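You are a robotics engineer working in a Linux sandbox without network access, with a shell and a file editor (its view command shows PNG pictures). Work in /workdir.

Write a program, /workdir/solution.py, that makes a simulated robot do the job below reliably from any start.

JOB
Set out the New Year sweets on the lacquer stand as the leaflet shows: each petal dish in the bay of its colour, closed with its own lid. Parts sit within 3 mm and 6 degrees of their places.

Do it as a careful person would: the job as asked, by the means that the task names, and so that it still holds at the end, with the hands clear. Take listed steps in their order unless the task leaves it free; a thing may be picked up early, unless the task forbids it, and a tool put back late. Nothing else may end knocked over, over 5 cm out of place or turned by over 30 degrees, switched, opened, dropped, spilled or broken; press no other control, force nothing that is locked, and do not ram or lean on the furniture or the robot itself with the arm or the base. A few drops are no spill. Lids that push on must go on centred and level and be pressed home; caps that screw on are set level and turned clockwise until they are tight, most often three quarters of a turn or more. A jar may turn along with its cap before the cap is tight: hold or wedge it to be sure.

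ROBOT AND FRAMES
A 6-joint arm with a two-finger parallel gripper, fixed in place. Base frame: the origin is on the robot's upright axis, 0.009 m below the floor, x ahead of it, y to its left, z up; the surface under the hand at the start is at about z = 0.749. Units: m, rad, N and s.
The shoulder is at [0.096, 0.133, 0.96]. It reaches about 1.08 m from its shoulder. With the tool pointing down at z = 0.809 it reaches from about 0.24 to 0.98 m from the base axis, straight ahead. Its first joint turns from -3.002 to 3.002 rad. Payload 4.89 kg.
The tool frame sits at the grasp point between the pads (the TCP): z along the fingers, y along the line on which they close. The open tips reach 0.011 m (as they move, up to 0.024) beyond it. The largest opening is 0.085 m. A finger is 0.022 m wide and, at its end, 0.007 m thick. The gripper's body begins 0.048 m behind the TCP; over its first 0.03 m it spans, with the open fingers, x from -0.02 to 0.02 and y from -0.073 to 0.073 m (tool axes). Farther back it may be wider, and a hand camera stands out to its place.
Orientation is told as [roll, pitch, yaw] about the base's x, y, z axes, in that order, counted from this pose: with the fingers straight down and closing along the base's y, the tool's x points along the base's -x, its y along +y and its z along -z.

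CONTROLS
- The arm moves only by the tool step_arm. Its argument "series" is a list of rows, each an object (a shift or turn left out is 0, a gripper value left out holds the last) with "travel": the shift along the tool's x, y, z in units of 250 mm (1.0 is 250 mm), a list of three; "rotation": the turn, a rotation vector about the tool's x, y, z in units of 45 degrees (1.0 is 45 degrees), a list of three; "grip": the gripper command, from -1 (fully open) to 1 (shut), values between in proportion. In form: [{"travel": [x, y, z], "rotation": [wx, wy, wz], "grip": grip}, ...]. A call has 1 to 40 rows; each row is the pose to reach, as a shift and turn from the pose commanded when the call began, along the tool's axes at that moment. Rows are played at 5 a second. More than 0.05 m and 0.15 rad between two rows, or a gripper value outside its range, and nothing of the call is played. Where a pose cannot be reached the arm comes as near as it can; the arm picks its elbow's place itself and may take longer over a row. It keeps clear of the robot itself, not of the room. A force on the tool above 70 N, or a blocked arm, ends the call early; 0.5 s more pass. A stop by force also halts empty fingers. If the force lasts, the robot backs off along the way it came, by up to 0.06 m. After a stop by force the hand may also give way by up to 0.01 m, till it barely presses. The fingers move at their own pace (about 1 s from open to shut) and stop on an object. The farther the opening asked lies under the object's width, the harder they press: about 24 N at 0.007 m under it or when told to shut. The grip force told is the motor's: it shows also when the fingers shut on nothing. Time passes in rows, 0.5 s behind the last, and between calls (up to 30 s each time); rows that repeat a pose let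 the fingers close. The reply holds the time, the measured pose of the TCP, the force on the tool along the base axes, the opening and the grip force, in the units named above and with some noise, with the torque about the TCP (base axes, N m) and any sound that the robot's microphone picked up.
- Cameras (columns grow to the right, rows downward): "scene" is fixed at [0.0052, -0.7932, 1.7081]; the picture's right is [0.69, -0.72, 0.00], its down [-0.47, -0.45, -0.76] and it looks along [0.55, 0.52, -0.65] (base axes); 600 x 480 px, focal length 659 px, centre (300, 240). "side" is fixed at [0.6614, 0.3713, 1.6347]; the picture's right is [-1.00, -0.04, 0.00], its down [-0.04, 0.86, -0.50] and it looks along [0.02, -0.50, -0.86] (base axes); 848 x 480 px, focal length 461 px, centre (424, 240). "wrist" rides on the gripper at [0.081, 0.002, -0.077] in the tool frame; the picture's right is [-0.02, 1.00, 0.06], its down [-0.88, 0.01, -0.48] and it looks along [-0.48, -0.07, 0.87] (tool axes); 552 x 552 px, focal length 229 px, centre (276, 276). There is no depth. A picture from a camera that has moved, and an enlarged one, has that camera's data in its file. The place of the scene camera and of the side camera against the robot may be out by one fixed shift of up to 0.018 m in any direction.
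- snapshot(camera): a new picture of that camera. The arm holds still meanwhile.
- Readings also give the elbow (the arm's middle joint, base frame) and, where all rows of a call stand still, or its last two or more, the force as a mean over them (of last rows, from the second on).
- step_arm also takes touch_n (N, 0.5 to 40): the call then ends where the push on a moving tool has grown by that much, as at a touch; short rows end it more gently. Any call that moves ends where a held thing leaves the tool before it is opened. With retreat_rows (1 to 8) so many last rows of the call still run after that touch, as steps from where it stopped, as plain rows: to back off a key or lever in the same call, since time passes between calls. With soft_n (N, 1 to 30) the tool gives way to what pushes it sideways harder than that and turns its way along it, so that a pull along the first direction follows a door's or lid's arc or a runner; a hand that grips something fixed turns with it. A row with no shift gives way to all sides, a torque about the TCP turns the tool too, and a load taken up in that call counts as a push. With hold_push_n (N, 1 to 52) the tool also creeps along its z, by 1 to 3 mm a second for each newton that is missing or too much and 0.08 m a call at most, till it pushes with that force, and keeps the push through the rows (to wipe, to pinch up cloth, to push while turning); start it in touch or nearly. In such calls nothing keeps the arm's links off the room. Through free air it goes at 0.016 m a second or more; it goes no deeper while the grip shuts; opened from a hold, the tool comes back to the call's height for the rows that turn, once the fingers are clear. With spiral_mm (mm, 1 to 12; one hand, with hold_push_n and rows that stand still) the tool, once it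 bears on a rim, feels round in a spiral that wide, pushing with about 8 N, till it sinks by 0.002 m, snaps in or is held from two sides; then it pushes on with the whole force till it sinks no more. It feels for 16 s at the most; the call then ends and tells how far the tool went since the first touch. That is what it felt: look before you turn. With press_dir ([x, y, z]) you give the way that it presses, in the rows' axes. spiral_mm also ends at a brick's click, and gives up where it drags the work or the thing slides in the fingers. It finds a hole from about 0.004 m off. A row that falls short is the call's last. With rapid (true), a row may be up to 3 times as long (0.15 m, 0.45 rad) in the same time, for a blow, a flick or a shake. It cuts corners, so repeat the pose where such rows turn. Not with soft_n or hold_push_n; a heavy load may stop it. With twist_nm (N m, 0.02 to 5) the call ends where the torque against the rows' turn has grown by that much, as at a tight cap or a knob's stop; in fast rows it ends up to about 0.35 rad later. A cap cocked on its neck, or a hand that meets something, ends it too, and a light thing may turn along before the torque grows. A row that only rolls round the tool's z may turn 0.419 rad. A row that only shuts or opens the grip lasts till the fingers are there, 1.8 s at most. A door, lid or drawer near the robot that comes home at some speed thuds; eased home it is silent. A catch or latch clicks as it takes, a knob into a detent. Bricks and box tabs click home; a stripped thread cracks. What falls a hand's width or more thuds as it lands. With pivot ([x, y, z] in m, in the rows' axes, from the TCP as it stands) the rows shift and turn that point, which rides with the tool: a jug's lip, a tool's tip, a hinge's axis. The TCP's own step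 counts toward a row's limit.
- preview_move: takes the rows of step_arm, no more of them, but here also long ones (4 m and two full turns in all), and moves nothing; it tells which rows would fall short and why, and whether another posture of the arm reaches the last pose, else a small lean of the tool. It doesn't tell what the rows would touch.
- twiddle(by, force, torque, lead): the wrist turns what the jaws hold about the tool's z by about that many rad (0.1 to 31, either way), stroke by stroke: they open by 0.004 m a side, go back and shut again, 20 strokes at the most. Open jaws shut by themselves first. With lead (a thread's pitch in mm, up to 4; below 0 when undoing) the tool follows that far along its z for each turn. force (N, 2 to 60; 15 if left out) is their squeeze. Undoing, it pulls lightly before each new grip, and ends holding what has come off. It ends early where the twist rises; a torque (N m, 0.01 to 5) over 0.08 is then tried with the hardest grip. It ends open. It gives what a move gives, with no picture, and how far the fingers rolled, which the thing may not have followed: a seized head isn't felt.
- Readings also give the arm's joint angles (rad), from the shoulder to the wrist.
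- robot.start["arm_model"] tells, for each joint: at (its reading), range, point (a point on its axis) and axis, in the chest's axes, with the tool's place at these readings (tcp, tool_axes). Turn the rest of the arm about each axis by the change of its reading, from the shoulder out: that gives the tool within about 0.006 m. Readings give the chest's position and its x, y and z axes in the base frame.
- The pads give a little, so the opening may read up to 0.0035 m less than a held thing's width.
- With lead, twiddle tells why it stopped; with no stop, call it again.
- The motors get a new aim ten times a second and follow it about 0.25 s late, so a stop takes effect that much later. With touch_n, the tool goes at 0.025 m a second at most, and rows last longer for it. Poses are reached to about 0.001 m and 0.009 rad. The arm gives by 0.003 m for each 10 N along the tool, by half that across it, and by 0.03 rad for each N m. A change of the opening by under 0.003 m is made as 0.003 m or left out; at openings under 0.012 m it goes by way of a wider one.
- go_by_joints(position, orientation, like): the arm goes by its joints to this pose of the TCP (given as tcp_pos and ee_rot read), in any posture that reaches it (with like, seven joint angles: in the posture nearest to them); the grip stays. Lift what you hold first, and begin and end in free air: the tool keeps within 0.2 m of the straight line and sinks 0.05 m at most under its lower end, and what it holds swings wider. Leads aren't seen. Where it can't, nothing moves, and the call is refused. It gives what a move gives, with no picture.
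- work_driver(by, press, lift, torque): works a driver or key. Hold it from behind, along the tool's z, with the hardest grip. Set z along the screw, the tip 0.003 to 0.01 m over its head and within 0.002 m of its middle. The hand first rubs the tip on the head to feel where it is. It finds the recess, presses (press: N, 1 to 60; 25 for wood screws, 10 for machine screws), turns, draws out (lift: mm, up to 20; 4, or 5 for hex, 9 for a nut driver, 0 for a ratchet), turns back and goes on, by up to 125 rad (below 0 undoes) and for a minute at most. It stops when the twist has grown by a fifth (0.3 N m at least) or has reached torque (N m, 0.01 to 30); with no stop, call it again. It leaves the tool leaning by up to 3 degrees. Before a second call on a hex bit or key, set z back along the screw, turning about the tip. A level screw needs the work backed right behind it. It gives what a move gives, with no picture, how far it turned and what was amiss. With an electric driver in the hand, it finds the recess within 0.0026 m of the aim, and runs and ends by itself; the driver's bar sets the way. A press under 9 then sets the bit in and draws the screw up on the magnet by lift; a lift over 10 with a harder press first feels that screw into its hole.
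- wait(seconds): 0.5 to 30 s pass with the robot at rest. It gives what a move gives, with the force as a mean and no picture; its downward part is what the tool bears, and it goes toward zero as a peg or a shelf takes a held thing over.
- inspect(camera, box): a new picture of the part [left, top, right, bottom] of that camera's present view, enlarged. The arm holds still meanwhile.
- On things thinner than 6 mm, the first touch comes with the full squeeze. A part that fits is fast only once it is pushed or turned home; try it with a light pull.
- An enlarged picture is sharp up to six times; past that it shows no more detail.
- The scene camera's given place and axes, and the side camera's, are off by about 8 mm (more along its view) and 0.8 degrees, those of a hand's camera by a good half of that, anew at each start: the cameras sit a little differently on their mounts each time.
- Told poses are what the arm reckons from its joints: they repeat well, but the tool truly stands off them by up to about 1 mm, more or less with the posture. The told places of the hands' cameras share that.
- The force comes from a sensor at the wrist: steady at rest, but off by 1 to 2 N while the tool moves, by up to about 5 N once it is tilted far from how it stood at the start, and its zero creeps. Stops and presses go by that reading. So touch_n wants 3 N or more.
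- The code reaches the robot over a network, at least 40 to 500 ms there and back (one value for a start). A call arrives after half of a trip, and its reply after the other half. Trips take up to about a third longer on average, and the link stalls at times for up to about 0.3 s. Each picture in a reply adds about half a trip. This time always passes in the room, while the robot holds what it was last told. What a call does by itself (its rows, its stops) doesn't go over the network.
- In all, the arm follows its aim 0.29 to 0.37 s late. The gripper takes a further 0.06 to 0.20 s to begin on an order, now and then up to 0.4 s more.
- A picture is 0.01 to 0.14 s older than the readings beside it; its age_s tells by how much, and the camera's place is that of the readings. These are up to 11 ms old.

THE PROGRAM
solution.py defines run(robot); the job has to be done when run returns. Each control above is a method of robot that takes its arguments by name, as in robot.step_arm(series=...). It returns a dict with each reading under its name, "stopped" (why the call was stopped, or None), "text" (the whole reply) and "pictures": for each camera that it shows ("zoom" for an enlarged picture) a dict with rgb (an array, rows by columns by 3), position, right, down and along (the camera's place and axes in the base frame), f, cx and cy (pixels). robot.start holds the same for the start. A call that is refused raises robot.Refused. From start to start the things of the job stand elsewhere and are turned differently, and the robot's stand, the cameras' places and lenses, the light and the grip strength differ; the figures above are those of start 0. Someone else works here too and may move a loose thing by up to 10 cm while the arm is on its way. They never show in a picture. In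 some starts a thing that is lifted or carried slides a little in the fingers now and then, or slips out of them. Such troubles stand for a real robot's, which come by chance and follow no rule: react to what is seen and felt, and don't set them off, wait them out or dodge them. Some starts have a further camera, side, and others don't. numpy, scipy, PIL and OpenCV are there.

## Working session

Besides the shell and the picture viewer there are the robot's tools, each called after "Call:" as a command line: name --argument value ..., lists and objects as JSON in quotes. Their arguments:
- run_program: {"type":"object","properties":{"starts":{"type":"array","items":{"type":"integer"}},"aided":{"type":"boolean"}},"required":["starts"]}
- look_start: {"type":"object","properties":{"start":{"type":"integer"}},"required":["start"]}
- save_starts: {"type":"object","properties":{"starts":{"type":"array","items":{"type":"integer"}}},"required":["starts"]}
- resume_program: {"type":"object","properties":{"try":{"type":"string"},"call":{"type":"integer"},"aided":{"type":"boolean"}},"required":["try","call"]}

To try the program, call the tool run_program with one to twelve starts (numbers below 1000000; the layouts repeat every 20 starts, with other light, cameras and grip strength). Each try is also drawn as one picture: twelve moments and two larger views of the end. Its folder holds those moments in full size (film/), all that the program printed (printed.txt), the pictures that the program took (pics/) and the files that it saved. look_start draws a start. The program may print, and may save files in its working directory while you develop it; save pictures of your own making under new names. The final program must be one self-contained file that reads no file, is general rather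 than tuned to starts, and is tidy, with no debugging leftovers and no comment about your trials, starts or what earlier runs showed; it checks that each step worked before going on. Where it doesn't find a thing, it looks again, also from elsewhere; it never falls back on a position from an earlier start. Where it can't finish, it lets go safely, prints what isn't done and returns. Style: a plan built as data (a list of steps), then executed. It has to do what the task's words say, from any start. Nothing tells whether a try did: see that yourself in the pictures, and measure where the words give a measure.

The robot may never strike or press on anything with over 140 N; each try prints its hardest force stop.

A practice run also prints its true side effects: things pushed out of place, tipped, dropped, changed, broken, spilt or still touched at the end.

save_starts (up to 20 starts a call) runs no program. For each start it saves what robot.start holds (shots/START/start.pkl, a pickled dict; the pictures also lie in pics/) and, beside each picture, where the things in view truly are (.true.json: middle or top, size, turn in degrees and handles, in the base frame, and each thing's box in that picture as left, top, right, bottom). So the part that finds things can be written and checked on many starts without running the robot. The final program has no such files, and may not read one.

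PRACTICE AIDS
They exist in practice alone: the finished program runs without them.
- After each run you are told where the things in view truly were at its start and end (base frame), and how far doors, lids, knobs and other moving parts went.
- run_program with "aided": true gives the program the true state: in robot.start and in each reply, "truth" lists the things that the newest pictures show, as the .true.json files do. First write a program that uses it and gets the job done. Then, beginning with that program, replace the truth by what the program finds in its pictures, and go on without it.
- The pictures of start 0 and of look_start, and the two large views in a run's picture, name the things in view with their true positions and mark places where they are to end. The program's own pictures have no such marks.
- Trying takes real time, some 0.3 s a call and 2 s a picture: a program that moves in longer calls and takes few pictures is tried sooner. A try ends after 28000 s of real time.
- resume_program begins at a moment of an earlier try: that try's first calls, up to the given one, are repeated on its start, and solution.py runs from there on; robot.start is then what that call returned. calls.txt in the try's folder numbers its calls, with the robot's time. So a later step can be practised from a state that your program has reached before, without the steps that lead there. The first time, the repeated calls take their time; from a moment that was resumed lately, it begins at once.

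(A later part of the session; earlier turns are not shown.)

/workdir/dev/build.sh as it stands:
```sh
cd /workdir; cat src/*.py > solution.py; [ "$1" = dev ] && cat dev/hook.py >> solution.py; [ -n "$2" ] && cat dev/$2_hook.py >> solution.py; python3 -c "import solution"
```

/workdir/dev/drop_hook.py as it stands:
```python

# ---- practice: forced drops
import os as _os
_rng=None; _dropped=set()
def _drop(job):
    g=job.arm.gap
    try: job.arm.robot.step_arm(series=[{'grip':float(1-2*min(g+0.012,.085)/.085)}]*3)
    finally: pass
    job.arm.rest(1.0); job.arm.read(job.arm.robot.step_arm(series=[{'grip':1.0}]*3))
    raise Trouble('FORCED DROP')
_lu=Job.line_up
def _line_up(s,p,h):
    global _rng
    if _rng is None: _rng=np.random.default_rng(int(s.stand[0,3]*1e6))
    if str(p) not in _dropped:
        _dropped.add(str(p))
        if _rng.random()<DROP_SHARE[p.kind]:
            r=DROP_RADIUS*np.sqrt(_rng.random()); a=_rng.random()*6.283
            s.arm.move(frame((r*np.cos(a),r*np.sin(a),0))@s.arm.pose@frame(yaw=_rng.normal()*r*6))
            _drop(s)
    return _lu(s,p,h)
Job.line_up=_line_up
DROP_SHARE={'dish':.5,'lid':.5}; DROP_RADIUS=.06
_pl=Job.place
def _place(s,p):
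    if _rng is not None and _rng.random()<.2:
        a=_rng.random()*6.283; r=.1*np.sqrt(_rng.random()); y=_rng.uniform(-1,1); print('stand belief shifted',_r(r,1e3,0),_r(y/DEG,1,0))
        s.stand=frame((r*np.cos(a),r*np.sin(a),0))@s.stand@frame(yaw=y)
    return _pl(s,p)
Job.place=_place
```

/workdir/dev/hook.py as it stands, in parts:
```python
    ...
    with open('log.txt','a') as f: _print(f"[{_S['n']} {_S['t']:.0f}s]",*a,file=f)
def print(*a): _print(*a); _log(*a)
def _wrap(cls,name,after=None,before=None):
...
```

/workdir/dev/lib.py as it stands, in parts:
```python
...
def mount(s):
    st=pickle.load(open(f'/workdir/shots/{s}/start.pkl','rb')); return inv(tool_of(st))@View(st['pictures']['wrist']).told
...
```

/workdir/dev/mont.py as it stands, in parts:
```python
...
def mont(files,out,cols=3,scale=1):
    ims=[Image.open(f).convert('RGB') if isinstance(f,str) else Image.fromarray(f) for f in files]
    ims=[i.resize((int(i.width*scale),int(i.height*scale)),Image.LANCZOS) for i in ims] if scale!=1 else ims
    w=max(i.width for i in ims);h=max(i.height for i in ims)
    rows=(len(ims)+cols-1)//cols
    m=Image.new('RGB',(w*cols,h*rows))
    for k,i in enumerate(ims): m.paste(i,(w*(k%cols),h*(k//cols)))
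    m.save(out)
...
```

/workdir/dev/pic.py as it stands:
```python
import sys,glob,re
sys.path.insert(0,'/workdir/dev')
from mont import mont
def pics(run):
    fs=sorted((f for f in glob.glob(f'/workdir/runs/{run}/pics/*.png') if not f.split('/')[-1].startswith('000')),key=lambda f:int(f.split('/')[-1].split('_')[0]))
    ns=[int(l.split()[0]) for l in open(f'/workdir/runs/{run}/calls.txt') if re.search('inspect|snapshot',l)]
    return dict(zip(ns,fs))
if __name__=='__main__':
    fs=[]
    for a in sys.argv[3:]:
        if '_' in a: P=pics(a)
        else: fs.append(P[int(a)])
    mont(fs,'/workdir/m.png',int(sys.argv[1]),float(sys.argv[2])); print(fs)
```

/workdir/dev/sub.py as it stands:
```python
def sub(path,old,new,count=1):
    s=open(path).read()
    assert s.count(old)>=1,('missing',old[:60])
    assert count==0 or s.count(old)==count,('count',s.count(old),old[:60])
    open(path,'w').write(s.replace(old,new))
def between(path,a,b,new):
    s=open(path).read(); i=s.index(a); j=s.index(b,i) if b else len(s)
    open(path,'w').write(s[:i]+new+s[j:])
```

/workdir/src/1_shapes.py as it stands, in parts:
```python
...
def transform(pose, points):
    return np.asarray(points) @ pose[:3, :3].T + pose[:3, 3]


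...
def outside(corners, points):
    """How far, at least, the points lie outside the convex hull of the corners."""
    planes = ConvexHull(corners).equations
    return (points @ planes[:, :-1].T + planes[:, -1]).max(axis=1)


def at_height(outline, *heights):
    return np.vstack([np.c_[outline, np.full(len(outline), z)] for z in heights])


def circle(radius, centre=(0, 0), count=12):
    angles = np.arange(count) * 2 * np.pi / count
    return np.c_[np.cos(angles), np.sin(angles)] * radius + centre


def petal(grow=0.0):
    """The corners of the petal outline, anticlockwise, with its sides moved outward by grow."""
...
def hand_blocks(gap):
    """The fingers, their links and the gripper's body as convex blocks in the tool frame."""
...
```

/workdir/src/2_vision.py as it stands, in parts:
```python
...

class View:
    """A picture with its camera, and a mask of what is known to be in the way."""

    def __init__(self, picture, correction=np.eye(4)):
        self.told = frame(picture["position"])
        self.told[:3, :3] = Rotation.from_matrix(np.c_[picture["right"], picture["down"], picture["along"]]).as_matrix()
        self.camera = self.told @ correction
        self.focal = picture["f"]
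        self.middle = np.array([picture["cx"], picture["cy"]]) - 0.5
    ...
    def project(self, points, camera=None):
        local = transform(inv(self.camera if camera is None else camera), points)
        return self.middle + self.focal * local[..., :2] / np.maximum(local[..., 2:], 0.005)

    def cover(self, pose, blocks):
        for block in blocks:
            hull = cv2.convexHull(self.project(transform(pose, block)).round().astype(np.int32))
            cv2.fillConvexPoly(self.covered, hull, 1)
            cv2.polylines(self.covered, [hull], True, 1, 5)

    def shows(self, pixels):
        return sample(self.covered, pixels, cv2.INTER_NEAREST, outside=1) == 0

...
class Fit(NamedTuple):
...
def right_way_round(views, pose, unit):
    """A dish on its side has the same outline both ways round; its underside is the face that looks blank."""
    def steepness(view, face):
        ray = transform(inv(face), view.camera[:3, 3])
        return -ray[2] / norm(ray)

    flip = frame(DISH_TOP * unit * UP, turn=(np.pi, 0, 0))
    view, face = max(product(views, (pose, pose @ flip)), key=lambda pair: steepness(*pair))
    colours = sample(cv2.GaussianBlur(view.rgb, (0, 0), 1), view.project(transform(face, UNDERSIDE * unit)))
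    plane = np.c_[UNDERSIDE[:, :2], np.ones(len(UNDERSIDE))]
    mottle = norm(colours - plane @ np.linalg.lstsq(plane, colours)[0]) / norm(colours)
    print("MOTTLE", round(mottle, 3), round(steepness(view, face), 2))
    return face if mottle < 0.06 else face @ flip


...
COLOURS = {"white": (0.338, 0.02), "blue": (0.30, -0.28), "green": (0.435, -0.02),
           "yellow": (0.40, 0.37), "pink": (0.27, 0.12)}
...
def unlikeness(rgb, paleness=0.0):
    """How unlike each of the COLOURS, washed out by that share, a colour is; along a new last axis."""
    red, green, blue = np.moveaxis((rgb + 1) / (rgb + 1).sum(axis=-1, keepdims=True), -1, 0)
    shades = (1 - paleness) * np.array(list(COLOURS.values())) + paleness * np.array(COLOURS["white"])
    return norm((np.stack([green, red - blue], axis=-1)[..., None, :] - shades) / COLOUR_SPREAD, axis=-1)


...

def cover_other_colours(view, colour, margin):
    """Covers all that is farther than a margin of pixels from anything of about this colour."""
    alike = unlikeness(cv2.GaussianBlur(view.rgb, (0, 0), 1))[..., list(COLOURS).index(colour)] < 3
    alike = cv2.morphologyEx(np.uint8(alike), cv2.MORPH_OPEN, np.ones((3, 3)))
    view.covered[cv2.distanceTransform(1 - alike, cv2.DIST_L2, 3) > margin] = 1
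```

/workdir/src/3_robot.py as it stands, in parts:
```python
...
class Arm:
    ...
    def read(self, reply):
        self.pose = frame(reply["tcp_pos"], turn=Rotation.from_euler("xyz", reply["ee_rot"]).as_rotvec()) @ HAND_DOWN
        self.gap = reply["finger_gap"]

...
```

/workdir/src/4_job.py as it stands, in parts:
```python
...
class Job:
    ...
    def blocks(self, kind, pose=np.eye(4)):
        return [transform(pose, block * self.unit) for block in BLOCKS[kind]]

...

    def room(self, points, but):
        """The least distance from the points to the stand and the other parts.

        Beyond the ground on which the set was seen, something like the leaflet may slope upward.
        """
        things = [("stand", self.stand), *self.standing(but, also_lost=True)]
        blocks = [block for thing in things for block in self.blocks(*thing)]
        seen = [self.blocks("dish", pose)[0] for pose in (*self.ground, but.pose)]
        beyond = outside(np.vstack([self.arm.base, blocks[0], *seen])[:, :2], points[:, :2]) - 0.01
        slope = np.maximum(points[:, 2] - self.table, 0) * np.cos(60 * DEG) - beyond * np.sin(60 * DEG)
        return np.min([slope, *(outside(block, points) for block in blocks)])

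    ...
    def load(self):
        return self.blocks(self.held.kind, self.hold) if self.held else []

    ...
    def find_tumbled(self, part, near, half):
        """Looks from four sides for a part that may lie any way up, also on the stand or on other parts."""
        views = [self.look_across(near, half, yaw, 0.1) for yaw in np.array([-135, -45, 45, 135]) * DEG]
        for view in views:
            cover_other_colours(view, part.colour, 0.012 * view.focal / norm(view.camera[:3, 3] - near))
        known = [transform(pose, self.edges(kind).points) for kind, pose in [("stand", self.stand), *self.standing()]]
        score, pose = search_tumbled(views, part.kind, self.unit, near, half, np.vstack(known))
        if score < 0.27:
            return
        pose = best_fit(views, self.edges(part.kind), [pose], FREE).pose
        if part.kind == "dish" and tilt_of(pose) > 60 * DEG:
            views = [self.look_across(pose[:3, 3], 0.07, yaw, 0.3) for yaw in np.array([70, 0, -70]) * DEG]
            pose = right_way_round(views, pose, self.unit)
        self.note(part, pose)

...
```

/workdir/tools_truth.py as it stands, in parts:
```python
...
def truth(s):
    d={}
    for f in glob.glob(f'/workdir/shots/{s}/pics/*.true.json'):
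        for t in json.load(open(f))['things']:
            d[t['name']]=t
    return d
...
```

Call:
run_program --starts '[114,115,116]' --aided true

```text
start 114: the program ran to its end; ended at 643 s after 331 calls; force stops 0; side effects: none; picture: runs/015_start114/film.png
truly, at the start (base frame, m): lacquer sweets stand middle [0.625, -0.09, 0.744], turned -87.0 degrees; pink petal dish middle [0.384, 0.102, 0.749], turned 142.0 degrees; pink petal lid middle [0.754, 0.131, 0.746], turned -115.0 degrees; yellow petal dish middle [0.584, 0.342, 0.749], turned 137.0 degrees; yellow petal lid middle [0.736, -0.439, 0.746], turned -162.0 degrees; green petal dish middle [0.523, 0.187, 0.749], turned -17.0 degrees; green petal lid middle [0.549, -0.344, 0.746], turned 81.0 degrees; blue petal dish middle [0.692, 0.183, 0.749], turned 10.0 degrees; blue petal lid middle [0.821, -0.179, 0.746], turned -161.0 degrees; white petal dish middle [0.742, -0.277, 0.749], turned -155.0 degrees; white petal lid middle [0.639, -0.332, 0.746], turned -171.0 degrees
truly, at the end (base frame, m): lacquer sweets stand middle [0.625, -0.09, 0.744], turned -87.0 degrees; pink petal dish middle [0.372, 0.092, 0.749], turned 138.0 degrees; pink petal lid middle [0.754, 0.131, 0.746], turned -115.0 degrees; yellow petal dish middle [0.574, 0.125, 0.749], turned 24.0 degrees; yellow petal lid middle [0.736, -0.439, 0.746], turned -162.0 degrees; green petal dish middle [0.543, 0.252, 0.749], turned -128.0 degrees; green petal lid middle [0.55, -0.343, 0.746], turned 81.0 degrees; blue petal dish middle [0.458, 0.145, 0.749], turned -167.0 degrees; blue petal lid middle [0.821, -0.179, 0.746], turned -161.0 degrees; white petal dish middle [0.434, -0.014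, 0.749], turned 1.0 degrees; white petal lid middle [0.639, -0.332, 0.746], turned -171.0 degrees
MOTTLE 0.02 0.7
retrieve the white dish tilt 90.0
  upright the white dish 1
  upright the blue dish 0
  upright the green dish 0
MOTTLE 0.124 0.52
retrieve the yellow dish tilt 90.0
  upright the yellow dish 1
  upright the pink dish 0
retrieve the white dish tilt 0.0
  wall [0.8, 18.5]
retrieve the blue dish tilt 0.0
  wall [0.9, 22.8]
Not set out: the white dish, the blue dish, the green dish, the yellow dish, the pink dish, the white lid, the blue lid, the green lid, the yellow lid, the pink lid.

start 115: the program ran to its end; ended at 599 s after 308 calls; force stops 0; side effects: none; picture: runs/015_start115/film.png
truly, at the start (base frame, m): lacquer sweets stand middle [0.423, 0.495, 0.759], turned -35.0 degrees; pink petal dish middle [0.245, 0.657, 0.763], turned -143.0 degrees; pink petal lid middle [0.671, 0.477, 0.761], turned 145.0 degrees; yellow petal dish middle [0.528, 0.718, 0.763], turned -76.0 degrees; yellow petal lid middle [0.297, 0.774, 0.761], turned 7.0 degrees; green petal dish middle [0.079, 0.446, 0.763], turned -150.0 degrees; green petal lid middle [0.17, 0.737, 0.761], turned -144.0 degrees; blue petal dish middle [0.836, 0.334, 0.763], turned -162.0 degrees; blue petal lid middle [0.674, 0.221, 0.761], turned 133.0 degrees; white petal dish middle [0.771, 0.507, 0.763], turned -173.0 degrees; white petal lid middle [0.602, 0.595, 0.761], turned 151.0 degrees
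truly, at the end (base frame, m): lacquer sweets stand middle [0.427, 0.494, 0.759], turned -36.0 degrees; pink petal dish middle [0.232, 0.692, 0.763], turned -116.0 degrees; pink petal lid middle [0.671, 0.477, 0.761], turned 145.0 degrees; yellow petal dish middle [0.72, 0.255, 0.763], turned -61.0 degrees; yellow petal lid middle [0.297, 0.774, 0.761], turned 7.0 degrees; green petal dish middle [0.059, 0.471, 0.763], turned -104.0 degrees; green petal lid middle [0.17, 0.737, 0.761], turned -144.0 degrees; blue petal dish middle [0.182, 0.535, 0.763], turned -167.0 degrees; blue petal lid middle [0.671, 0.225, 0.761], turned 135.0 degrees; white petal dish middle [0.229, 0.42, 0.763], turned -145.0 degrees; white petal lid middle [0.605, 0.587, 0.761], turned 157.0 degrees
MOTTLE 0.175 0.35
retrieve the white dish tilt 110.0
  trouble the fingers met something on the way down
MOTTLE 0.014 0.61
retrieve the white dish tilt 88.0
  upright the white dish 2
  skip the blue dish
  upright the green dish 0
  upright the yellow dish 0
  upright the pink dish 0
retrieve the white dish tilt 0.0
  wall [0.6, 18.6]
retrieve the blue dish tilt 0.0
  wall [1.0, 17.7]
Not set out: the white dish, the blue dish, the green dish, the yellow dish, the pink dish, the white lid, the blue lid, the green lid, the yellow lid, the pink lid.

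start 116: the program ran to its end; ended at 331 s after 186 calls; force stops 0; side effects: none; picture: runs/015_start116/film.png
truly, at the start (base frame, m): lacquer sweets stand middle [0.429, 0.414, 0.755], turned -56.0 degrees; pink petal dish middle [0.278, 0.608, 0.76], turned 34.0 degrees; pink petal lid middle [0.367, 0.737, 0.757], turned -91.0 degrees; yellow petal dish middle [0.16, 0.477, 0.76], turned -29.0 degrees; yellow petal lid middle [0.653, 0.251, 0.757], turned 36.0 degrees; green petal dish middle [0.17, 0.729, 0.76], turned 94.0 degrees; green petal lid middle [0.558, 0.614, 0.757], turned -66.0 degrees; blue petal dish middle [0.663, 0.509, 0.76], turned 177.0 degrees; blue petal lid middle [0.805, 0.159, 0.757], turned -100.0 degrees; white petal dish middle [0.511, 0.115, 0.76], turned 143.0 degrees; white petal lid middle [0.767, 0.316, 0.757], turned 80.0 degrees
truly, at the end (base frame, m): lacquer sweets stand middle [0.429, 0.414, 0.755], turned -56.0 degrees; pink petal dish middle [0.262, 0.648, 0.76], turned -125.0 degrees; pink petal lid middle [0.367, 0.737, 0.757], turned -91.0 degrees; yellow petal dish middle [0.103, 0.476, 0.76], turned -40.0 degrees; yellow petal lid middle [0.653, 0.251, 0.757], turned 36.0 degrees; green petal dish middle [0.137, 0.746, 0.76], turned 33.0 degrees; green petal lid middle [0.558, 0.614, 0.757], turned -66.0 degrees; blue petal dish middle [0.636, 0.439, 0.76], turned 178.0 degrees; blue petal lid middle [0.805, 0.159, 0.757], turned -100.0 degrees; white petal dish middle [0.236, 0.52, 0.76], turned 145.0 degrees; white petal lid middle [0.767, 0.316, 0.757], turned 80.0 degrees; leaflet middle [0.7, 0.705, 0.864], turned -51.0 degrees
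  skip the white dish
  skip the blue dish
  upright the green dish 0
  upright the yellow dish 0
  upright the pink dish 0
retrieve the white dish tilt 0.0
  wall [0.3, 16.2]
retrieve the blue dish tilt 0.0
  wall the fingers did not close on it
Not set out: the white dish, the blue dish, the green dish, the yellow dish, the pink dish, the white lid, the blue lid, the green lid, the yellow lid, the pink lid.
```

```bash
cd /workdir && grep -v "fit_on_table\|track_stand\|fit_askew" runs/015_start115/log.txt | cut -c1-150 | sed -n 12,50p
```

```text
[55 96s]   sighting lid [674.0, 221.0, 747.0] [5.7, 0.5, 8.7, 8.7, 6.8]
[56 103s]   hover skew 0.0 twist -21.0 lean 0.0 tool lean 0.0 w 48.3 crowd 0.0
[59 109s]   took gap 0.0476
[85 156s]   sighting dish [528.0, 720.0, 746.0] [7.6, 10.6, 6.7, 0.7, 10.1]
[85 156s]   sighting lid [606.0, 586.0, 747.0] [0.5, 3.5, 3.4, 3.1, 3.4]
[85 156s]   sighting lid [672.0, 476.0, 746.0] [4.3, 6.9, 7.3, 7.0, 1.1]
[93 174s]   tumbled score 0.4
[93 174s]    fit find_tumbled 0.4 [697.9, 708.5, 765.6] yaw 135.7 tilt 109.9
[99 202s] MOTTLE 0.175 0.35
[99 202s]   tumbled False ([0.554, 0.673, 0.766], -155.0, 90)
[99 202s] retrieve the white dish tilt 110.0
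[100 206s]   hover skew 0.0 twist 158.0 lean 90.0 tool lean 20.0 w 33.5 crowd 0.0
[102 209s]    stopped: stopped in row 3: the force on the tool changed by as much a [-1.5, -0.8, 0.5] 0.048
[102 209s]   trouble the fingers met something on the way down
[131 242s]   sighting dish [529.0, 720.0, 746.0] [7.6, 10.6, 6.7, 0.7, 10.1]
[131 242s]   sighting lid [606.0, 586.0, 746.0] [0.5, 3.5, 3.4, 3.1, 3.4]
[131 242s]   sighting lid [672.0, 476.0, 747.0] [4.4, 6.9, 7.4, 7.0, 1.1]
[139 261s]   tumbled score 0.41
[139 261s]    fit find_tumbled 0.52 [547.7, 689.2, 765.3] yaw -155.4 tilt 92.1
[145 288s] MOTTLE 0.014 0.61
[145 288s]   tumbled False ([0.554, 0.673, 0.766], -155.0, 90)
[145 288s] retrieve the white dish tilt 88.0
[146 292s]   hover skew 0.0 twist 160.0 lean 90.0 tool lean 2.0 w 33.5 crowd 1.2
[149 298s]   took gap 0.0341
[155 315s]    stopped: stopped in row 23: the force on the tool changed by as much  [-1.9, -2.3, 2.0] 0.0341
[155 315s]   put down [192.7, 486.1, 793.9] lean 52.0
[174 340s]   sighting dish [79.0, 447.0, 746.0] [1.6, 4.6, 2.4, 4.0, 4.6]
[174 340s]   sighting dish [201.0, 500.0, 747.0] [0.4, 3.4, 3.3, 3.2, 3.4]
[174 340s]   sighting dish [245.0, 657.0, 747.0] [4.2, 6.7, 7.2, 6.9, 1.1]
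[174 340s]   sighting lid [171.0, 737.0, 747.0] [6.3, 9.2, 0.5, 6.5, 9.3]
[174 340s]   upright the white dish 2
[174 340s]   skip the blue dish
[175 346s]   hover skew 0.0 twist -21.0 lean 0.0 tool lean 0.0 w 48.3 crowd 0.0
[178 352s]   took gap 0.0476
[201 398s]   sighting dish [60.0, 471.0, 746.0] [5.5, 8.3, 0.7, 6.4, 8.5]
[201 398s]   sighting dish [201.0, 501.0, 747.0] [0.3, 3.3, 3.3, 3.2, 3.3]
[201 398s]   sighting dish [245.0, 657.0, 746.0] [4.2, 6.7, 7.2, 6.9, 1.1]
[201 398s]   upright the green dish 0
[203 408s]   hover skew 0.0 twist -21.0 lean 0.0 tool lean 0.0 w 48.3 crowd 0.0
```

```bash
cd /workdir && PYTHONPATH=dev python3 - <<'E'
from sub import *
J='src/4_job.py'; S='src/1_shapes.py'; V='src/2_vision.py'
between(V,'def cover_other_colours',None,'''def patches(view, colour, tolerance):
    alike = unlikeness(cv2.GaussianBlur(view.rgb, (0, 0), 1))[..., list(COLOURS).index(colour)] < tolerance
    return cv2.morphologyEx(np.uint8(alike), cv2.MORPH_OPEN, np.ones((3, 3)))


def cover_other_colours(view, colour, margin):
    """Covers all that is farther than a margin of pixels from anything of about this colour."""
    view.covered[cv2.distanceTransform(1 - patches(view, colour, 3), cv2.DIST_L2, 3) > margin] = 1


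def cover_paper(view, ground, size):
    """Covers the leaflet: anything white beyond the ground's corners that is over size pixels long."""
    white = patches(view, "white", 1.2) & (view.covered == 0) & (view.rgb[..., 1] > np.percentile(view.rgb[..., 1], 30))
    cv2.fillConvexPoly(white, hull_of(view.project(ground)), 0)
    for contour in cv2.findContours(white, cv2.RETR_EXTERNAL, cv2.CHAIN_APPROX_SIMPLE)[0]:
        if 2 * cv2.minEnclosingCircle(contour)[1] > size:
            view.cover_pixels(contour, 12)


''')
between(V,'    def cover(self, pose, blocks):','    def shows','''    def cover_pixels(self, pixels, rim):
        cv2.fillConvexPoly(self.covered, hull_of(pixels), 1)
        cv2.polylines(self.covered, [hull_of(pixels)], True, 1, rim)

    def cover(self, pose, blocks):
        for block in blocks:
            self.cover_pixels(self.project(transform(pose, block)), 5)

''')
sub(V,'''class View:''','''def hull_of(pixels):
    return cv2.convexHull(pixels.round().astype(np.int32))


class View:''')
sub(V,'''    print("MOTTLE", round(mottle, 3), round(steepness(view, face), 2))
''','')
sub(V,'mottle < 0.06','mottle < 0.05')
sub(J,'''            cover_other_colours(view, part.colour, 0.012 * view.focal / norm(view.camera[:3, 3] - near))
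''','''            scale = view.focal / norm(view.camera[:3, 3] - near)
            cover_paper(view, self.ground_corners(), 0.12 * scale)
            cover_other_colours(view, part.colour, 0.012 * scale)
''')
sub(J,'''        seen = [self.blocks("dish", pose)[0] for pose in (*self.ground, but.pose)]
        beyond = outside(np.vstack([self.arm.base, blocks[0], *seen])[:, :2], points[:, :2]) - 0.01
''','''        ground = np.vstack([self.arm.base, self.ground_corners(), *self.blocks(but.kind, but.pose)])
        beyond = outside(ground[:, :2], points[:, :2]) - 0.01
''')
sub(J,'''    def room(self''','''    def ground_corners(self):
        """Points that span the ground on which the set was seen."""
        feet = [transform(pose, at_height(petal(), 0) * self.unit) for pose in self.ground]
        return np.vstack(feet + self.blocks("stand", self.stand))

    def room(self''')
E
cat > dev/t_paper.py <<'E'
exec(open('/workdir/dev/lib.py').read())
from pic import pics
import json,re
from PIL import Image
ims=[]
for run,s,ns in (('015_start115',15,[93]),('012_start112',12,[118]),('013_start105',5,None),('013_start109',9,None),('014_start113',13,None)):
    P=pics(run)
    ns=ns or [int(l[1:].split()[0]) for l in open(f'runs/{run}/log.txt') if 'tumbled score' in l][-1:]
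    T=truth(s); z=min(t['centre'][2] for t in T.values())-.012
    g=np.vstack([at_height(circle(.135 if 'stand' in n else .035,t['centre'][:2]),z) for n,t in T.items() if 'leaf' not in n])
    for n in ns:
        for k in (6,4,2,0):
            f=P[n-k]; j=json.load(open(f[:-3]+'json')); j['rgb']=np.array(Image.open(f).convert('RGB')); v=View(j)
            v.cover(v.told@inv(mount(s)),hand_blocks(.085))
            cover_paper(v,g,.12*v.focal/.45)
            im=j['rgb'].copy(); im[v.covered>0]=im[v.covered>0]*[.4,.9,.9]; ims.append(im)
mont(ims,'m.png',4,.5)
E
python3 dev/t_paper.py
```

```text
(no output)
```

View /workdir/m.png

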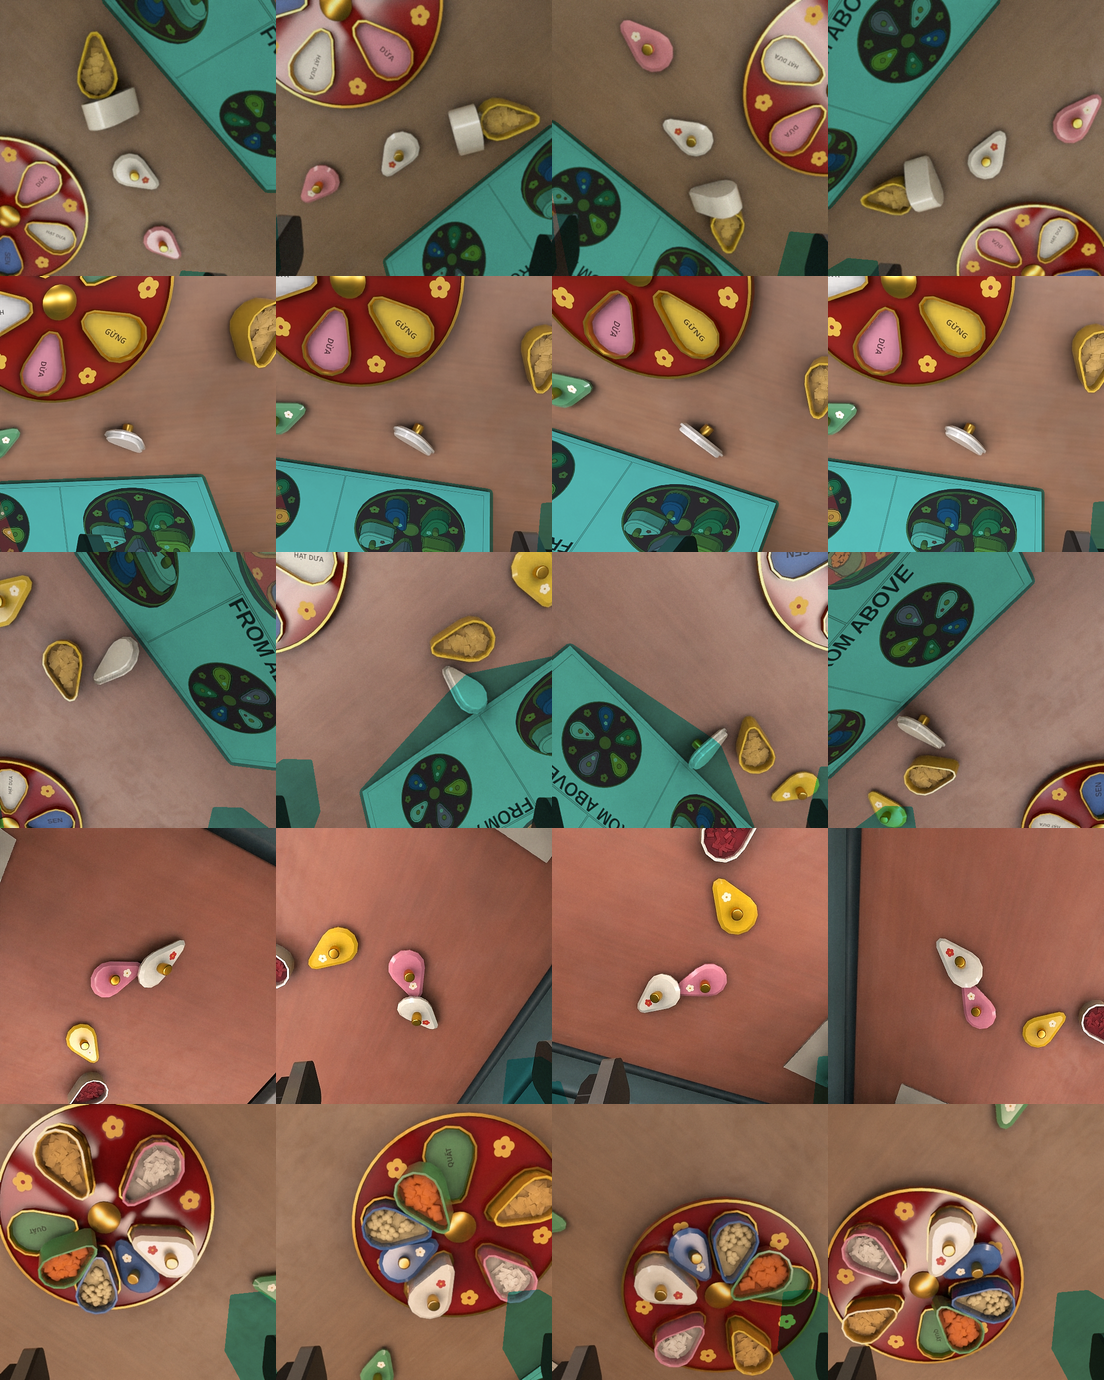

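```bash
cd /workdir && sed -i "s/_rng.random()<.2:/_rng.random()<.0:/" dev/drop_hook.py && sed -i "s/^def print(\*a): _print(\*a); _log(\*a)/def print(*a):\n    _log(*a)\n    if 'FORCED' not in str(a): _print(*(str(x).replace('Setting out the ','') for x in a))/" dev/hook.py && sh dev/build.sh dev drop
```

```text
(no output)
```

Call:
run_program --starts '[101,113,114,117,119,123]' --aided true

```text
start 101: the program ran to its end; ended at 829 s after 493 calls; force stops 0; side effects: none; picture: runs/016_start101/film.png
truly, at the start (base frame, m): lacquer sweets stand middle [0.589, 0.361, 0.753], turned -38.0 degrees; pink petal dish middle [0.4, 0.477, 0.758], turned 22.0 degrees; pink petal lid middle [0.838, 0.231, 0.756], turned 112.0 degrees; yellow petal dish middle [0.687, 0.105, 0.758], turned -173.0 degrees; yellow petal lid middle [0.235, 0.532, 0.756], turned -127.0 degrees; green petal dish middle [0.628, 0.002, 0.758], turned 76.0 degrees; green petal lid middle [0.677, 0.538, 0.756], turned 142.0 degrees; blue petal dish middle [0.358, 0.58, 0.758], turned -78.0 degrees; blue petal lid middle [0.788, 0.06, 0.756], turned -129.0 degrees; white petal dish middle [0.565, 0.666, 0.758], turned 82.0 degrees; white petal lid middle [0.836, 0.352, 0.756], turned 113.0 degrees
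truly, at the end (base frame, m): lacquer sweets stand middle [0.589, 0.361, 0.753], turned -38.0 degrees; pink petal dish middle [0.641, 0.425, 0.776], turned 52.0 degrees; pink petal lid middle [0.641, 0.425, 0.804], turned 52.0 degrees; yellow petal dish middle [0.544, 0.43, 0.776], turned 124.0 degrees; yellow petal lid middle [0.544, 0.431, 0.804], turned 124.0 degrees; green petal dish middle [0.51, 0.34, 0.776], turned -165.0 degrees; green petal lid middle [0.509, 0.34, 0.804], turned -165.0 degrees; blue petal dish middle [0.585, 0.279, 0.776], turned -92.0 degrees; blue petal lid middle [0.585, 0.279, 0.804], turned -92.0 degrees; white petal dish middle [0.667, 0.332, 0.776], turned -21.0 degrees; white petal lid middle [0.667, 0.332, 0.804], turned -21.0 degrees
retrieve the blue dish tilt 14.0
retrieve the green dish tilt 28.0
retrieve the blue lid tilt 129.0
All five dishes are set out and closed.
END worst [2. 1. 0.]

start 113: the program ran to its end; ended at 1019 s after 573 calls; force stops 0; side effects: none; picture: runs/016_start113/film.png
truly, at the start (base frame, m): lacquer sweets stand middle [0.394, 0.498, 0.761], turned -43.0 degrees; pink petal dish middle [0.698, 0.244, 0.767], turned 23.0 degrees; pink petal lid middle [0.12, 0.728, 0.764], turned 160.0 degrees; yellow petal dish middle [0.73, 0.462, 0.767], turned -128.0 degrees; yellow petal lid middle [0.157, 0.599, 0.764], turned -41.0 degrees; green petal dish middle [0.414, 0.73, 0.767], turned 90.0 degrees; green petal lid middle [0.645, 0.386, 0.764], turned -14.0 degrees; blue petal dish middle [0.304, 0.76, 0.767], turned -18.0 degrees; blue petal lid middle [0.619, 0.129, 0.764], turned 147.0 degrees; white petal dish middle [0.541, 0.283, 0.767], turned -124.0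 degrees; white petal lid middle [0.037, 0.558, 0.764], turned 79.0 degrees
truly, at the end (base frame, m): lacquer sweets stand middle [0.394, 0.497, 0.761], turned -43.0 degrees; pink petal dish middle [0.449, 0.558, 0.784], turned 47.0 degrees; pink petal lid middle [0.449, 0.558, 0.812], turned 47.0 degrees; yellow petal dish middle [0.354, 0.569, 0.784], turned 119.0 degrees; yellow petal lid middle [0.354, 0.569, 0.812], turned 119.0 degrees; green petal dish middle [0.314, 0.481, 0.784], turned -169.0 degrees; green petal lid middle [0.314, 0.481, 0.812], turned -169.0 degrees; blue petal dish middle [0.384, 0.417, 0.784], turned -97.0 degrees; blue petal lid middle [0.385, 0.416, 0.812], turned -97.0 degrees; white petal dish middle [0.468, 0.463, 0.784], turned -24.0 degrees; white petal lid middle [0.467, 0.463, 0.812], turned -24.0 degrees
retrieve the white dish tilt 25.0
retrieve the blue dish tilt 91.0
blue dish: the fingers met something on the way down.
  SEAT False the blue dish 0.003 False ([0.384, 0.417, 0.784], -97.0, 0)
retrieve the white lid tilt 138.0
retrieve the yellow lid tilt 129.0
All five dishes are set out and closed.
END worst [1.7 1.  0. ]

start 114: the program ran to its end; ended at 1130 s after 606 calls; force stops 0; side effects: none; picture: runs/016_start114/film.png
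truly, at the start (base frame, m): lacquer sweets stand middle [0.625, -0.09, 0.744], turned -87.0 degrees; pink petal dish middle [0.384, 0.102, 0.749], turned 142.0 degrees; pink petal lid middle [0.754, 0.131, 0.746], turned -115.0 degrees; yellow petal dish middle [0.584, 0.342, 0.749], turned 137.0 degrees; yellow petal lid middle [0.736, -0.439, 0.746], turned -162.0 degrees; green petal dish middle [0.523, 0.187, 0.749], turned -17.0 degrees; green petal lid middle [0.549, -0.344, 0.746], turned 81.0 degrees; blue petal dish middle [0.692, 0.183, 0.749], turned 10.0 degrees; blue petal lid middle [0.821, -0.179, 0.746], turned -161.0 degrees; white petal dish middle [0.742, -0.277, 0.749], turned -155.0 degrees; white petal lid middle [0.639, -0.332, 0.746], turned -171.0 degrees
truly, at the end (base frame, m): lacquer sweets stand middle [0.625, -0.09, 0.744], turned -87.0 degrees; pink petal dish middle [0.697, -0.085, 0.764], turned 3.0 degrees; pink petal lid middle [0.697, -0.085, 0.789], turned 4.0 degrees; yellow petal dish middle [0.643, -0.02, 0.764], turned 75.0 degrees; yellow petal lid middle [0.644, -0.02, 0.789], turned 76.0 degrees; green petal dish middle [0.565, -0.051, 0.764], turned 147.0 degrees; green petal lid middle [0.565, -0.051, 0.789], turned 147.0 degrees; blue petal dish middle [0.57, -0.135, 0.764], turned -140.0 degrees; blue petal lid middle [0.57, -0.135, 0.789], turned -141.0 degrees; white petal dish middle [0.651, -0.156, 0.764], turned -69.0 degrees; white petal lid middle [0.652, -0.156, 0.789], turned -69.0 degrees
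retrieve the green dish tilt 0.0
retrieve the yellow dish tilt 32.0
  SEAT False the blue dish 0.003 False ([0.57, -0.135, 0.764], -141.0, 0)
retrieve the blue lid tilt 72.0
retrieve the blue lid tilt 129.0
retrieve the yellow lid tilt 33.0
retrieve the pink lid tilt 14.0
All five dishes are set out and closed.
END worst [1.7 1.  0. ]

start 117: the program ran to its end; ended at 3802 s after 1717 calls; force stops 0; side effects: none; picture: runs/016_start117/film.png
truly, at the start (base frame, m): lacquer sweets stand middle [0.574, 0.078, 0.758], turned -35.0 degrees; pink petal dish middle [0.746, 0.44, 0.763], turned 29.0 degrees; pink petal lid middle [0.458, 0.319, 0.76], turned -38.0 degrees; yellow petal dish middle [0.74, 0.321, 0.763], turned 148.0 degrees; yellow petal lid middle [0.508, -0.191, 0.76], turned 166.0 degrees; green petal dish middle [0.892, -0.137, 0.763], turned 168.0 degrees; green petal lid middle [0.39, 0.48, 0.76], turned 75.0 degrees; blue petal dish middle [0.744, -0.277, 0.763], turned -138.0 degrees; blue petal lid middle [0.716, -0.182, 0.76], turned 161.0 degrees; white petal dish middle [0.793, 0.078, 0.763], turned -143.0 degrees; white petal lid middle [0.591, 0.329, 0.76], turned 5.0 degrees
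truly, at the end (base frame, m): lacquer sweets stand middle [0.574, 0.078, 0.758], turned -35.0 degrees; pink petal dish middle [0.614, 0.136, 0.778], turned 55.0 degrees; pink petal lid middle [0.614, 0.137, 0.802], turned 55.0 degrees; yellow petal dish middle [0.53, 0.134, 0.778], turned 127.0 degrees; yellow petal lid middle [0.53, 0.133, 0.802], turned 127.0 degrees; green petal dish middle [0.506, 0.054, 0.778], turned -162.0 degrees; green petal lid middle [0.506, 0.054, 0.802], turned -162.0 degrees; blue petal dish middle [0.576, 0.006, 0.778], turned -89.0 degrees; blue petal lid middle [0.576, 0.006, 0.802], turned -89.0 degrees; white petal dish middle [0.641, 0.058, 0.778], turned -17.0 degrees; white petal lid middle [0.642, 0.058, 0.802], turned -17.0 degrees
blue dish: it is nowhere to be seen.
blue dish: it is nowhere to be seen.
blue dish: it is nowhere to be seen.
blue dish: it is nowhere to be seen.
blue dish: it is nowhere to be seen.
blue dish: it is nowhere to be seen.
blue dish: it is nowhere to be seen.
blue dish: it is nowhere to be seen.
retrieve the green dish tilt 16.0
retrieve the yellow dish tilt 35.0
blue dish: it is nowhere to be seen.
blue dish: it is nowhere to be seen.
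blue dish: it is nowhere to be seen.
retrieve the blue dish tilt 25.0
retrieve the blue dish tilt 0.0
retrieve the blue lid tilt 17.0
All five dishes are set out and closed.
END worst [2.2 1.  0. ]

start 119: the program ran to its end; ended at 3541 s after 1677 calls; force stops 0; side effects: none; picture: runs/016_start119/film.png
truly, at the start (base frame, m): lacquer sweets stand middle [0.621, -0.056, 0.757], turned -136.0 degrees; pink petal dish middle [0.867, 0.016, 0.762], turned -94.0 degrees; pink petal lid middle [0.396, -0.306, 0.759], turned -53.0 degrees; yellow petal dish middle [0.636, -0.325, 0.762], turned 31.0 degrees; yellow petal lid middle [0.728, -0.436, 0.759], turned 108.0 degrees; green petal dish middle [0.691, 0.293, 0.762], turned -13.0 degrees; green petal lid middle [0.471, -0.442, 0.759], turned 134.0 degrees; blue petal dish middle [0.616, 0.204, 0.762], turned -18.0 degrees; blue petal lid middle [0.841, 0.182, 0.759], turned -176.0 degrees; white petal dish middle [0.705, 0.177, 0.762], turned 11.0 degrees; white petal lid middle [0.828, -0.401, 0.759], turned 103.0 degrees
truly, at the end (base frame, m): lacquer sweets stand middle [0.621, -0.056, 0.757], turned -136.0 degrees; pink petal dish middle [0.674, -0.111, 0.778], turned -46.0 degrees; pink petal lid middle [0.673, -0.064, 0.782], turned -33.0 degrees; yellow petal dish middle [0.689, -0.023, 0.778], turned 26.0 degrees; yellow petal lid middle [0.689, -0.023, 0.804], turned 26.0 degrees; green petal dish middle [0.611, 0.018, 0.778], turned 98.0 degrees; green petal lid middle [0.611, 0.018, 0.804], turned 98.0 degrees; blue petal dish middle [0.546, -0.044, 0.778], turned 170.0 degrees; blue petal lid middle [0.547, -0.045, 0.804], turned 170.0 degrees; white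 petal dish middle [0.586, -0.124, 0.778], turned -117.0 degrees; white petal lid middle [0.586, -0.124, 0.804], turned -117.0 degrees
retrieve the white dish tilt 20.0
retrieve the blue lid tilt 24.0
retrieve the yellow lid tilt 0.0
yellow lid: it is not where it was.
pink lid: it is nowhere to be seen.
pink lid: it is nowhere to be seen.
pink lid: it is nowhere to be seen.
pink lid: it is nowhere to be seen.
pink lid: it is nowhere to be seen.
pink lid: it is nowhere to be seen.
pink lid: it is nowhere to be seen.
pink lid: it is nowhere to be seen.
pink lid: it is nowhere to be seen.
pink lid: it is nowhere to be seen.
pink lid: it is nowhere to be seen.
pink lid: it is nowhere to be seen.
pink lid: it is nowhere to be seen.
pink lid: it is nowhere to be seen.
pink lid: it is nowhere to be seen.
pink lid: it is nowhere to be seen.
pink lid: it is nowhere to be seen.
Not set out: the pink lid.
BAD pink lid (50.8, 13.0, 67)
END worst [50.8 13.  67. ]

start 123: the program ran to its end; ended at 1012 s after 553 calls; force stops 0; side effects: none; picture: runs/016_start123/film.png
truly, at the start (base frame, m): lacquer sweets stand middle [0.609, 0.272, 0.748], turned -55.0 degrees; pink petal dish middle [0.484, 0.471, 0.753], turned 34.0 degrees; pink petal lid middle [0.693, 0.001, 0.75], turned 109.0 degrees; yellow petal dish middle [0.934, 0.173, 0.753], turned 163.0 degrees; yellow petal lid middle [0.852, -0.019, 0.75], turned -149.0 degrees; green petal dish middle [0.78, 0.109, 0.753], turned -113.0 degrees; green petal lid middle [0.367, 0.668, 0.75], turned 161.0 degrees; blue petal dish middle [0.746, -0.088, 0.753], turned -68.0 degrees; blue petal lid middle [0.538, 0.694, 0.75], turned 119.0 degrees; white petal dish middle [0.539, 0.576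, 0.753], turned 6.0 degrees; white petal lid middle [0.713, 0.466, 0.75], turned -23.0 degrees
truly, at the end (base frame, m): lacquer sweets stand middle [0.609, 0.272, 0.748], turned -55.0 degrees; pink petal dish middle [0.669, 0.314, 0.768], turned 34.0 degrees; pink petal lid middle [0.669, 0.314, 0.793], turned 34.0 degrees; yellow petal dish middle [0.588, 0.341, 0.768], turned 106.0 degrees; yellow petal lid middle [0.588, 0.341, 0.793], turned 106.0 degrees; green petal dish middle [0.537, 0.273, 0.768], turned 179.0 degrees; green petal lid middle [0.537, 0.273, 0.793], turned 179.0 degrees; blue petal dish middle [0.585, 0.203, 0.768], turned -110.0 degrees; blue petal lid middle [0.586, 0.204, 0.793], turned -109.0 degrees; white petal dish middle [0.667, 0.229, 0.768], turned -37.0 degrees; white petal lid middle [0.667, 0.229, 0.793], turned -37.0 degrees
retrieve the white lid tilt 132.0
retrieve the blue lid tilt 19.0
retrieve the green lid tilt 128.0
retrieve the pink lid tilt 31.0
All five dishes are set out and closed.
END worst [1.3 1.  0. ]
```

```bash
cd /workdir && for s in 117 119; do grep "tumbled score" runs/016_start$s/log.txt | awk '{printf "%s:%s ",$1,$5}' | cut -c1-420; echo; done; grep -B3 "retrieve the blue dish" runs/016_start117/log.txt | cut -c1-130; grep -h "tumbled score" runs/01[346]_start1{00,01,05,09,11,12,13,18,23}/log.txt 2>/dev/null | awk '{print $5}' | sort -n | tr '\n' ' '; grep -B2 "SEAT False" runs/016_start11[34]/log.txt | cut -c18-150
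```

```text
[112:0.23 [196:0.2 [218:0.24 [302:0.18 [324:0.23 [410:0.2 [432:0.21 [517:0.19 [539:0.24 [623:0.19 [645:0.22 [728:0.2 [750:0.23 [833:0.18 [855:0.24 [938:0.18 [976:0.4 [1072:0.45 [1164:0.23 [1243:0.19 [1265:0.24 [1346:0.19 [1368:0.22 [1449:0.19 [1471:0.28 [1596:0.29 

[85:0.42 [212:0.4 [301:0.35 [402:0.51 [492:0.27 [548:0.22 [562:0.24 [619:0.23 [633:0.25 [689:0.22 [703:0.25 [759:0.22 [773:0.23 [830:0.24 [844:0.24 [901:0.23 [915:0.23 [969:0.23 [983:0.24 [1039:0.22 [1066:0.25 [1118:0.22 [1132:0.24 [1188:0.23 [1202:0.24 [1256:0.22 [1270:0.24 [1324:0.23 [1338:0.24 [1392:0.21 [1406:0.26 [1460:0.24 [1474:0.24 [1533:0.23 [1547:0.23 [1599:0.21 [1613:0.25 [1672:0.23 

[1471 3303s]   tumbled score 0.28
[1471 3303s]    fit find_tumbled 0.65 [509.2, -25.2, 760.8] yaw -93.6 tilt 25.4
[1471 3303s]   tumbled False ([0.505, -0.031, 0.775], -94.0, 25)
[1471 3303s] retrieve the blue dish tilt 25.0
--
[1495 3377s]    fit fit_on_table 0.98 [716.0, -182.2, 745.8] yaw 161.2 tilt 0.0
[1495 3377s]   sighting dish [768.0, -50.0, 746.0] [4.2, 1.2, 7.1, 7.2, 6.2]
[1495 3377s]   sighting lid [716.0, -182.0, 746.0] [4.3, 0.9, 7.3, 7.3, 6.2]
[1495 3377s] retrieve the blue dish tilt 0.0
0.3 0.31 0.32 0.32 0.32 0.32 0.33 0.33 0.33 0.33 0.33 0.33 0.33 0.34 0.34 0.34 0.34 0.35 0.35 0.35 0.35 0.35 0.36 0.37 0.38 0.39 0.39 0.39 0.4 0.41 0.41 0.41 0.42 0.42 0.43 0.43 0.44 0.44 0.45 0.45 0.45 0.46 0.46 0.46 0.47 0.47 0.47 0.47 0.47 0.49 0.5 0.51 0.51 0.52 0.52 0.52 0.53 0.55 0.55 0.57 /log.txt-[318 572s]    fit track_stand 0.98 [394.2, 497.4, 747.9] yaw 47.2 tilt 0.0
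/log.txt-[319 572s]    fit check_seat 0.99 [379.3, 416.2, 765.8] yaw -96.8 tilt 8.5
/log.txt:[319 572s]   SEAT False the blue dish 0.003 False ([0.384, 0.417, 0.784], -97.0, 0)

/log.txt-[274 496s]    fit track_stand 0.99 [624.8, -89.5, 732.8] yaw 3.6 tilt 0.0
/log.txt-[275 496s]    fit check_seat 1.0 [571.9, -133.5, 748.9] yaw -140.5 tilt 5.2
/log.txt:[275 496s]   SEAT False the blue dish 0.003 False ([0.57, -0.135, 0.764], -141.0, 0)
```

```bash
cd /workdir && wc -l src/* && cat dev/build.sh
```

```text
  248 src/1_shapes.py
  353 src/2_vision.py
  122 src/3_robot.py
  607 src/4_job.py
 1330 total
cd /workdir; cat src/*.py > solution.py; [ "$1" = dev ] && cat dev/hook.py >> solution.py; [ -n "$2" ] && cat dev/$2_hook.py >> solution.py; python3 -c "import solution"
```

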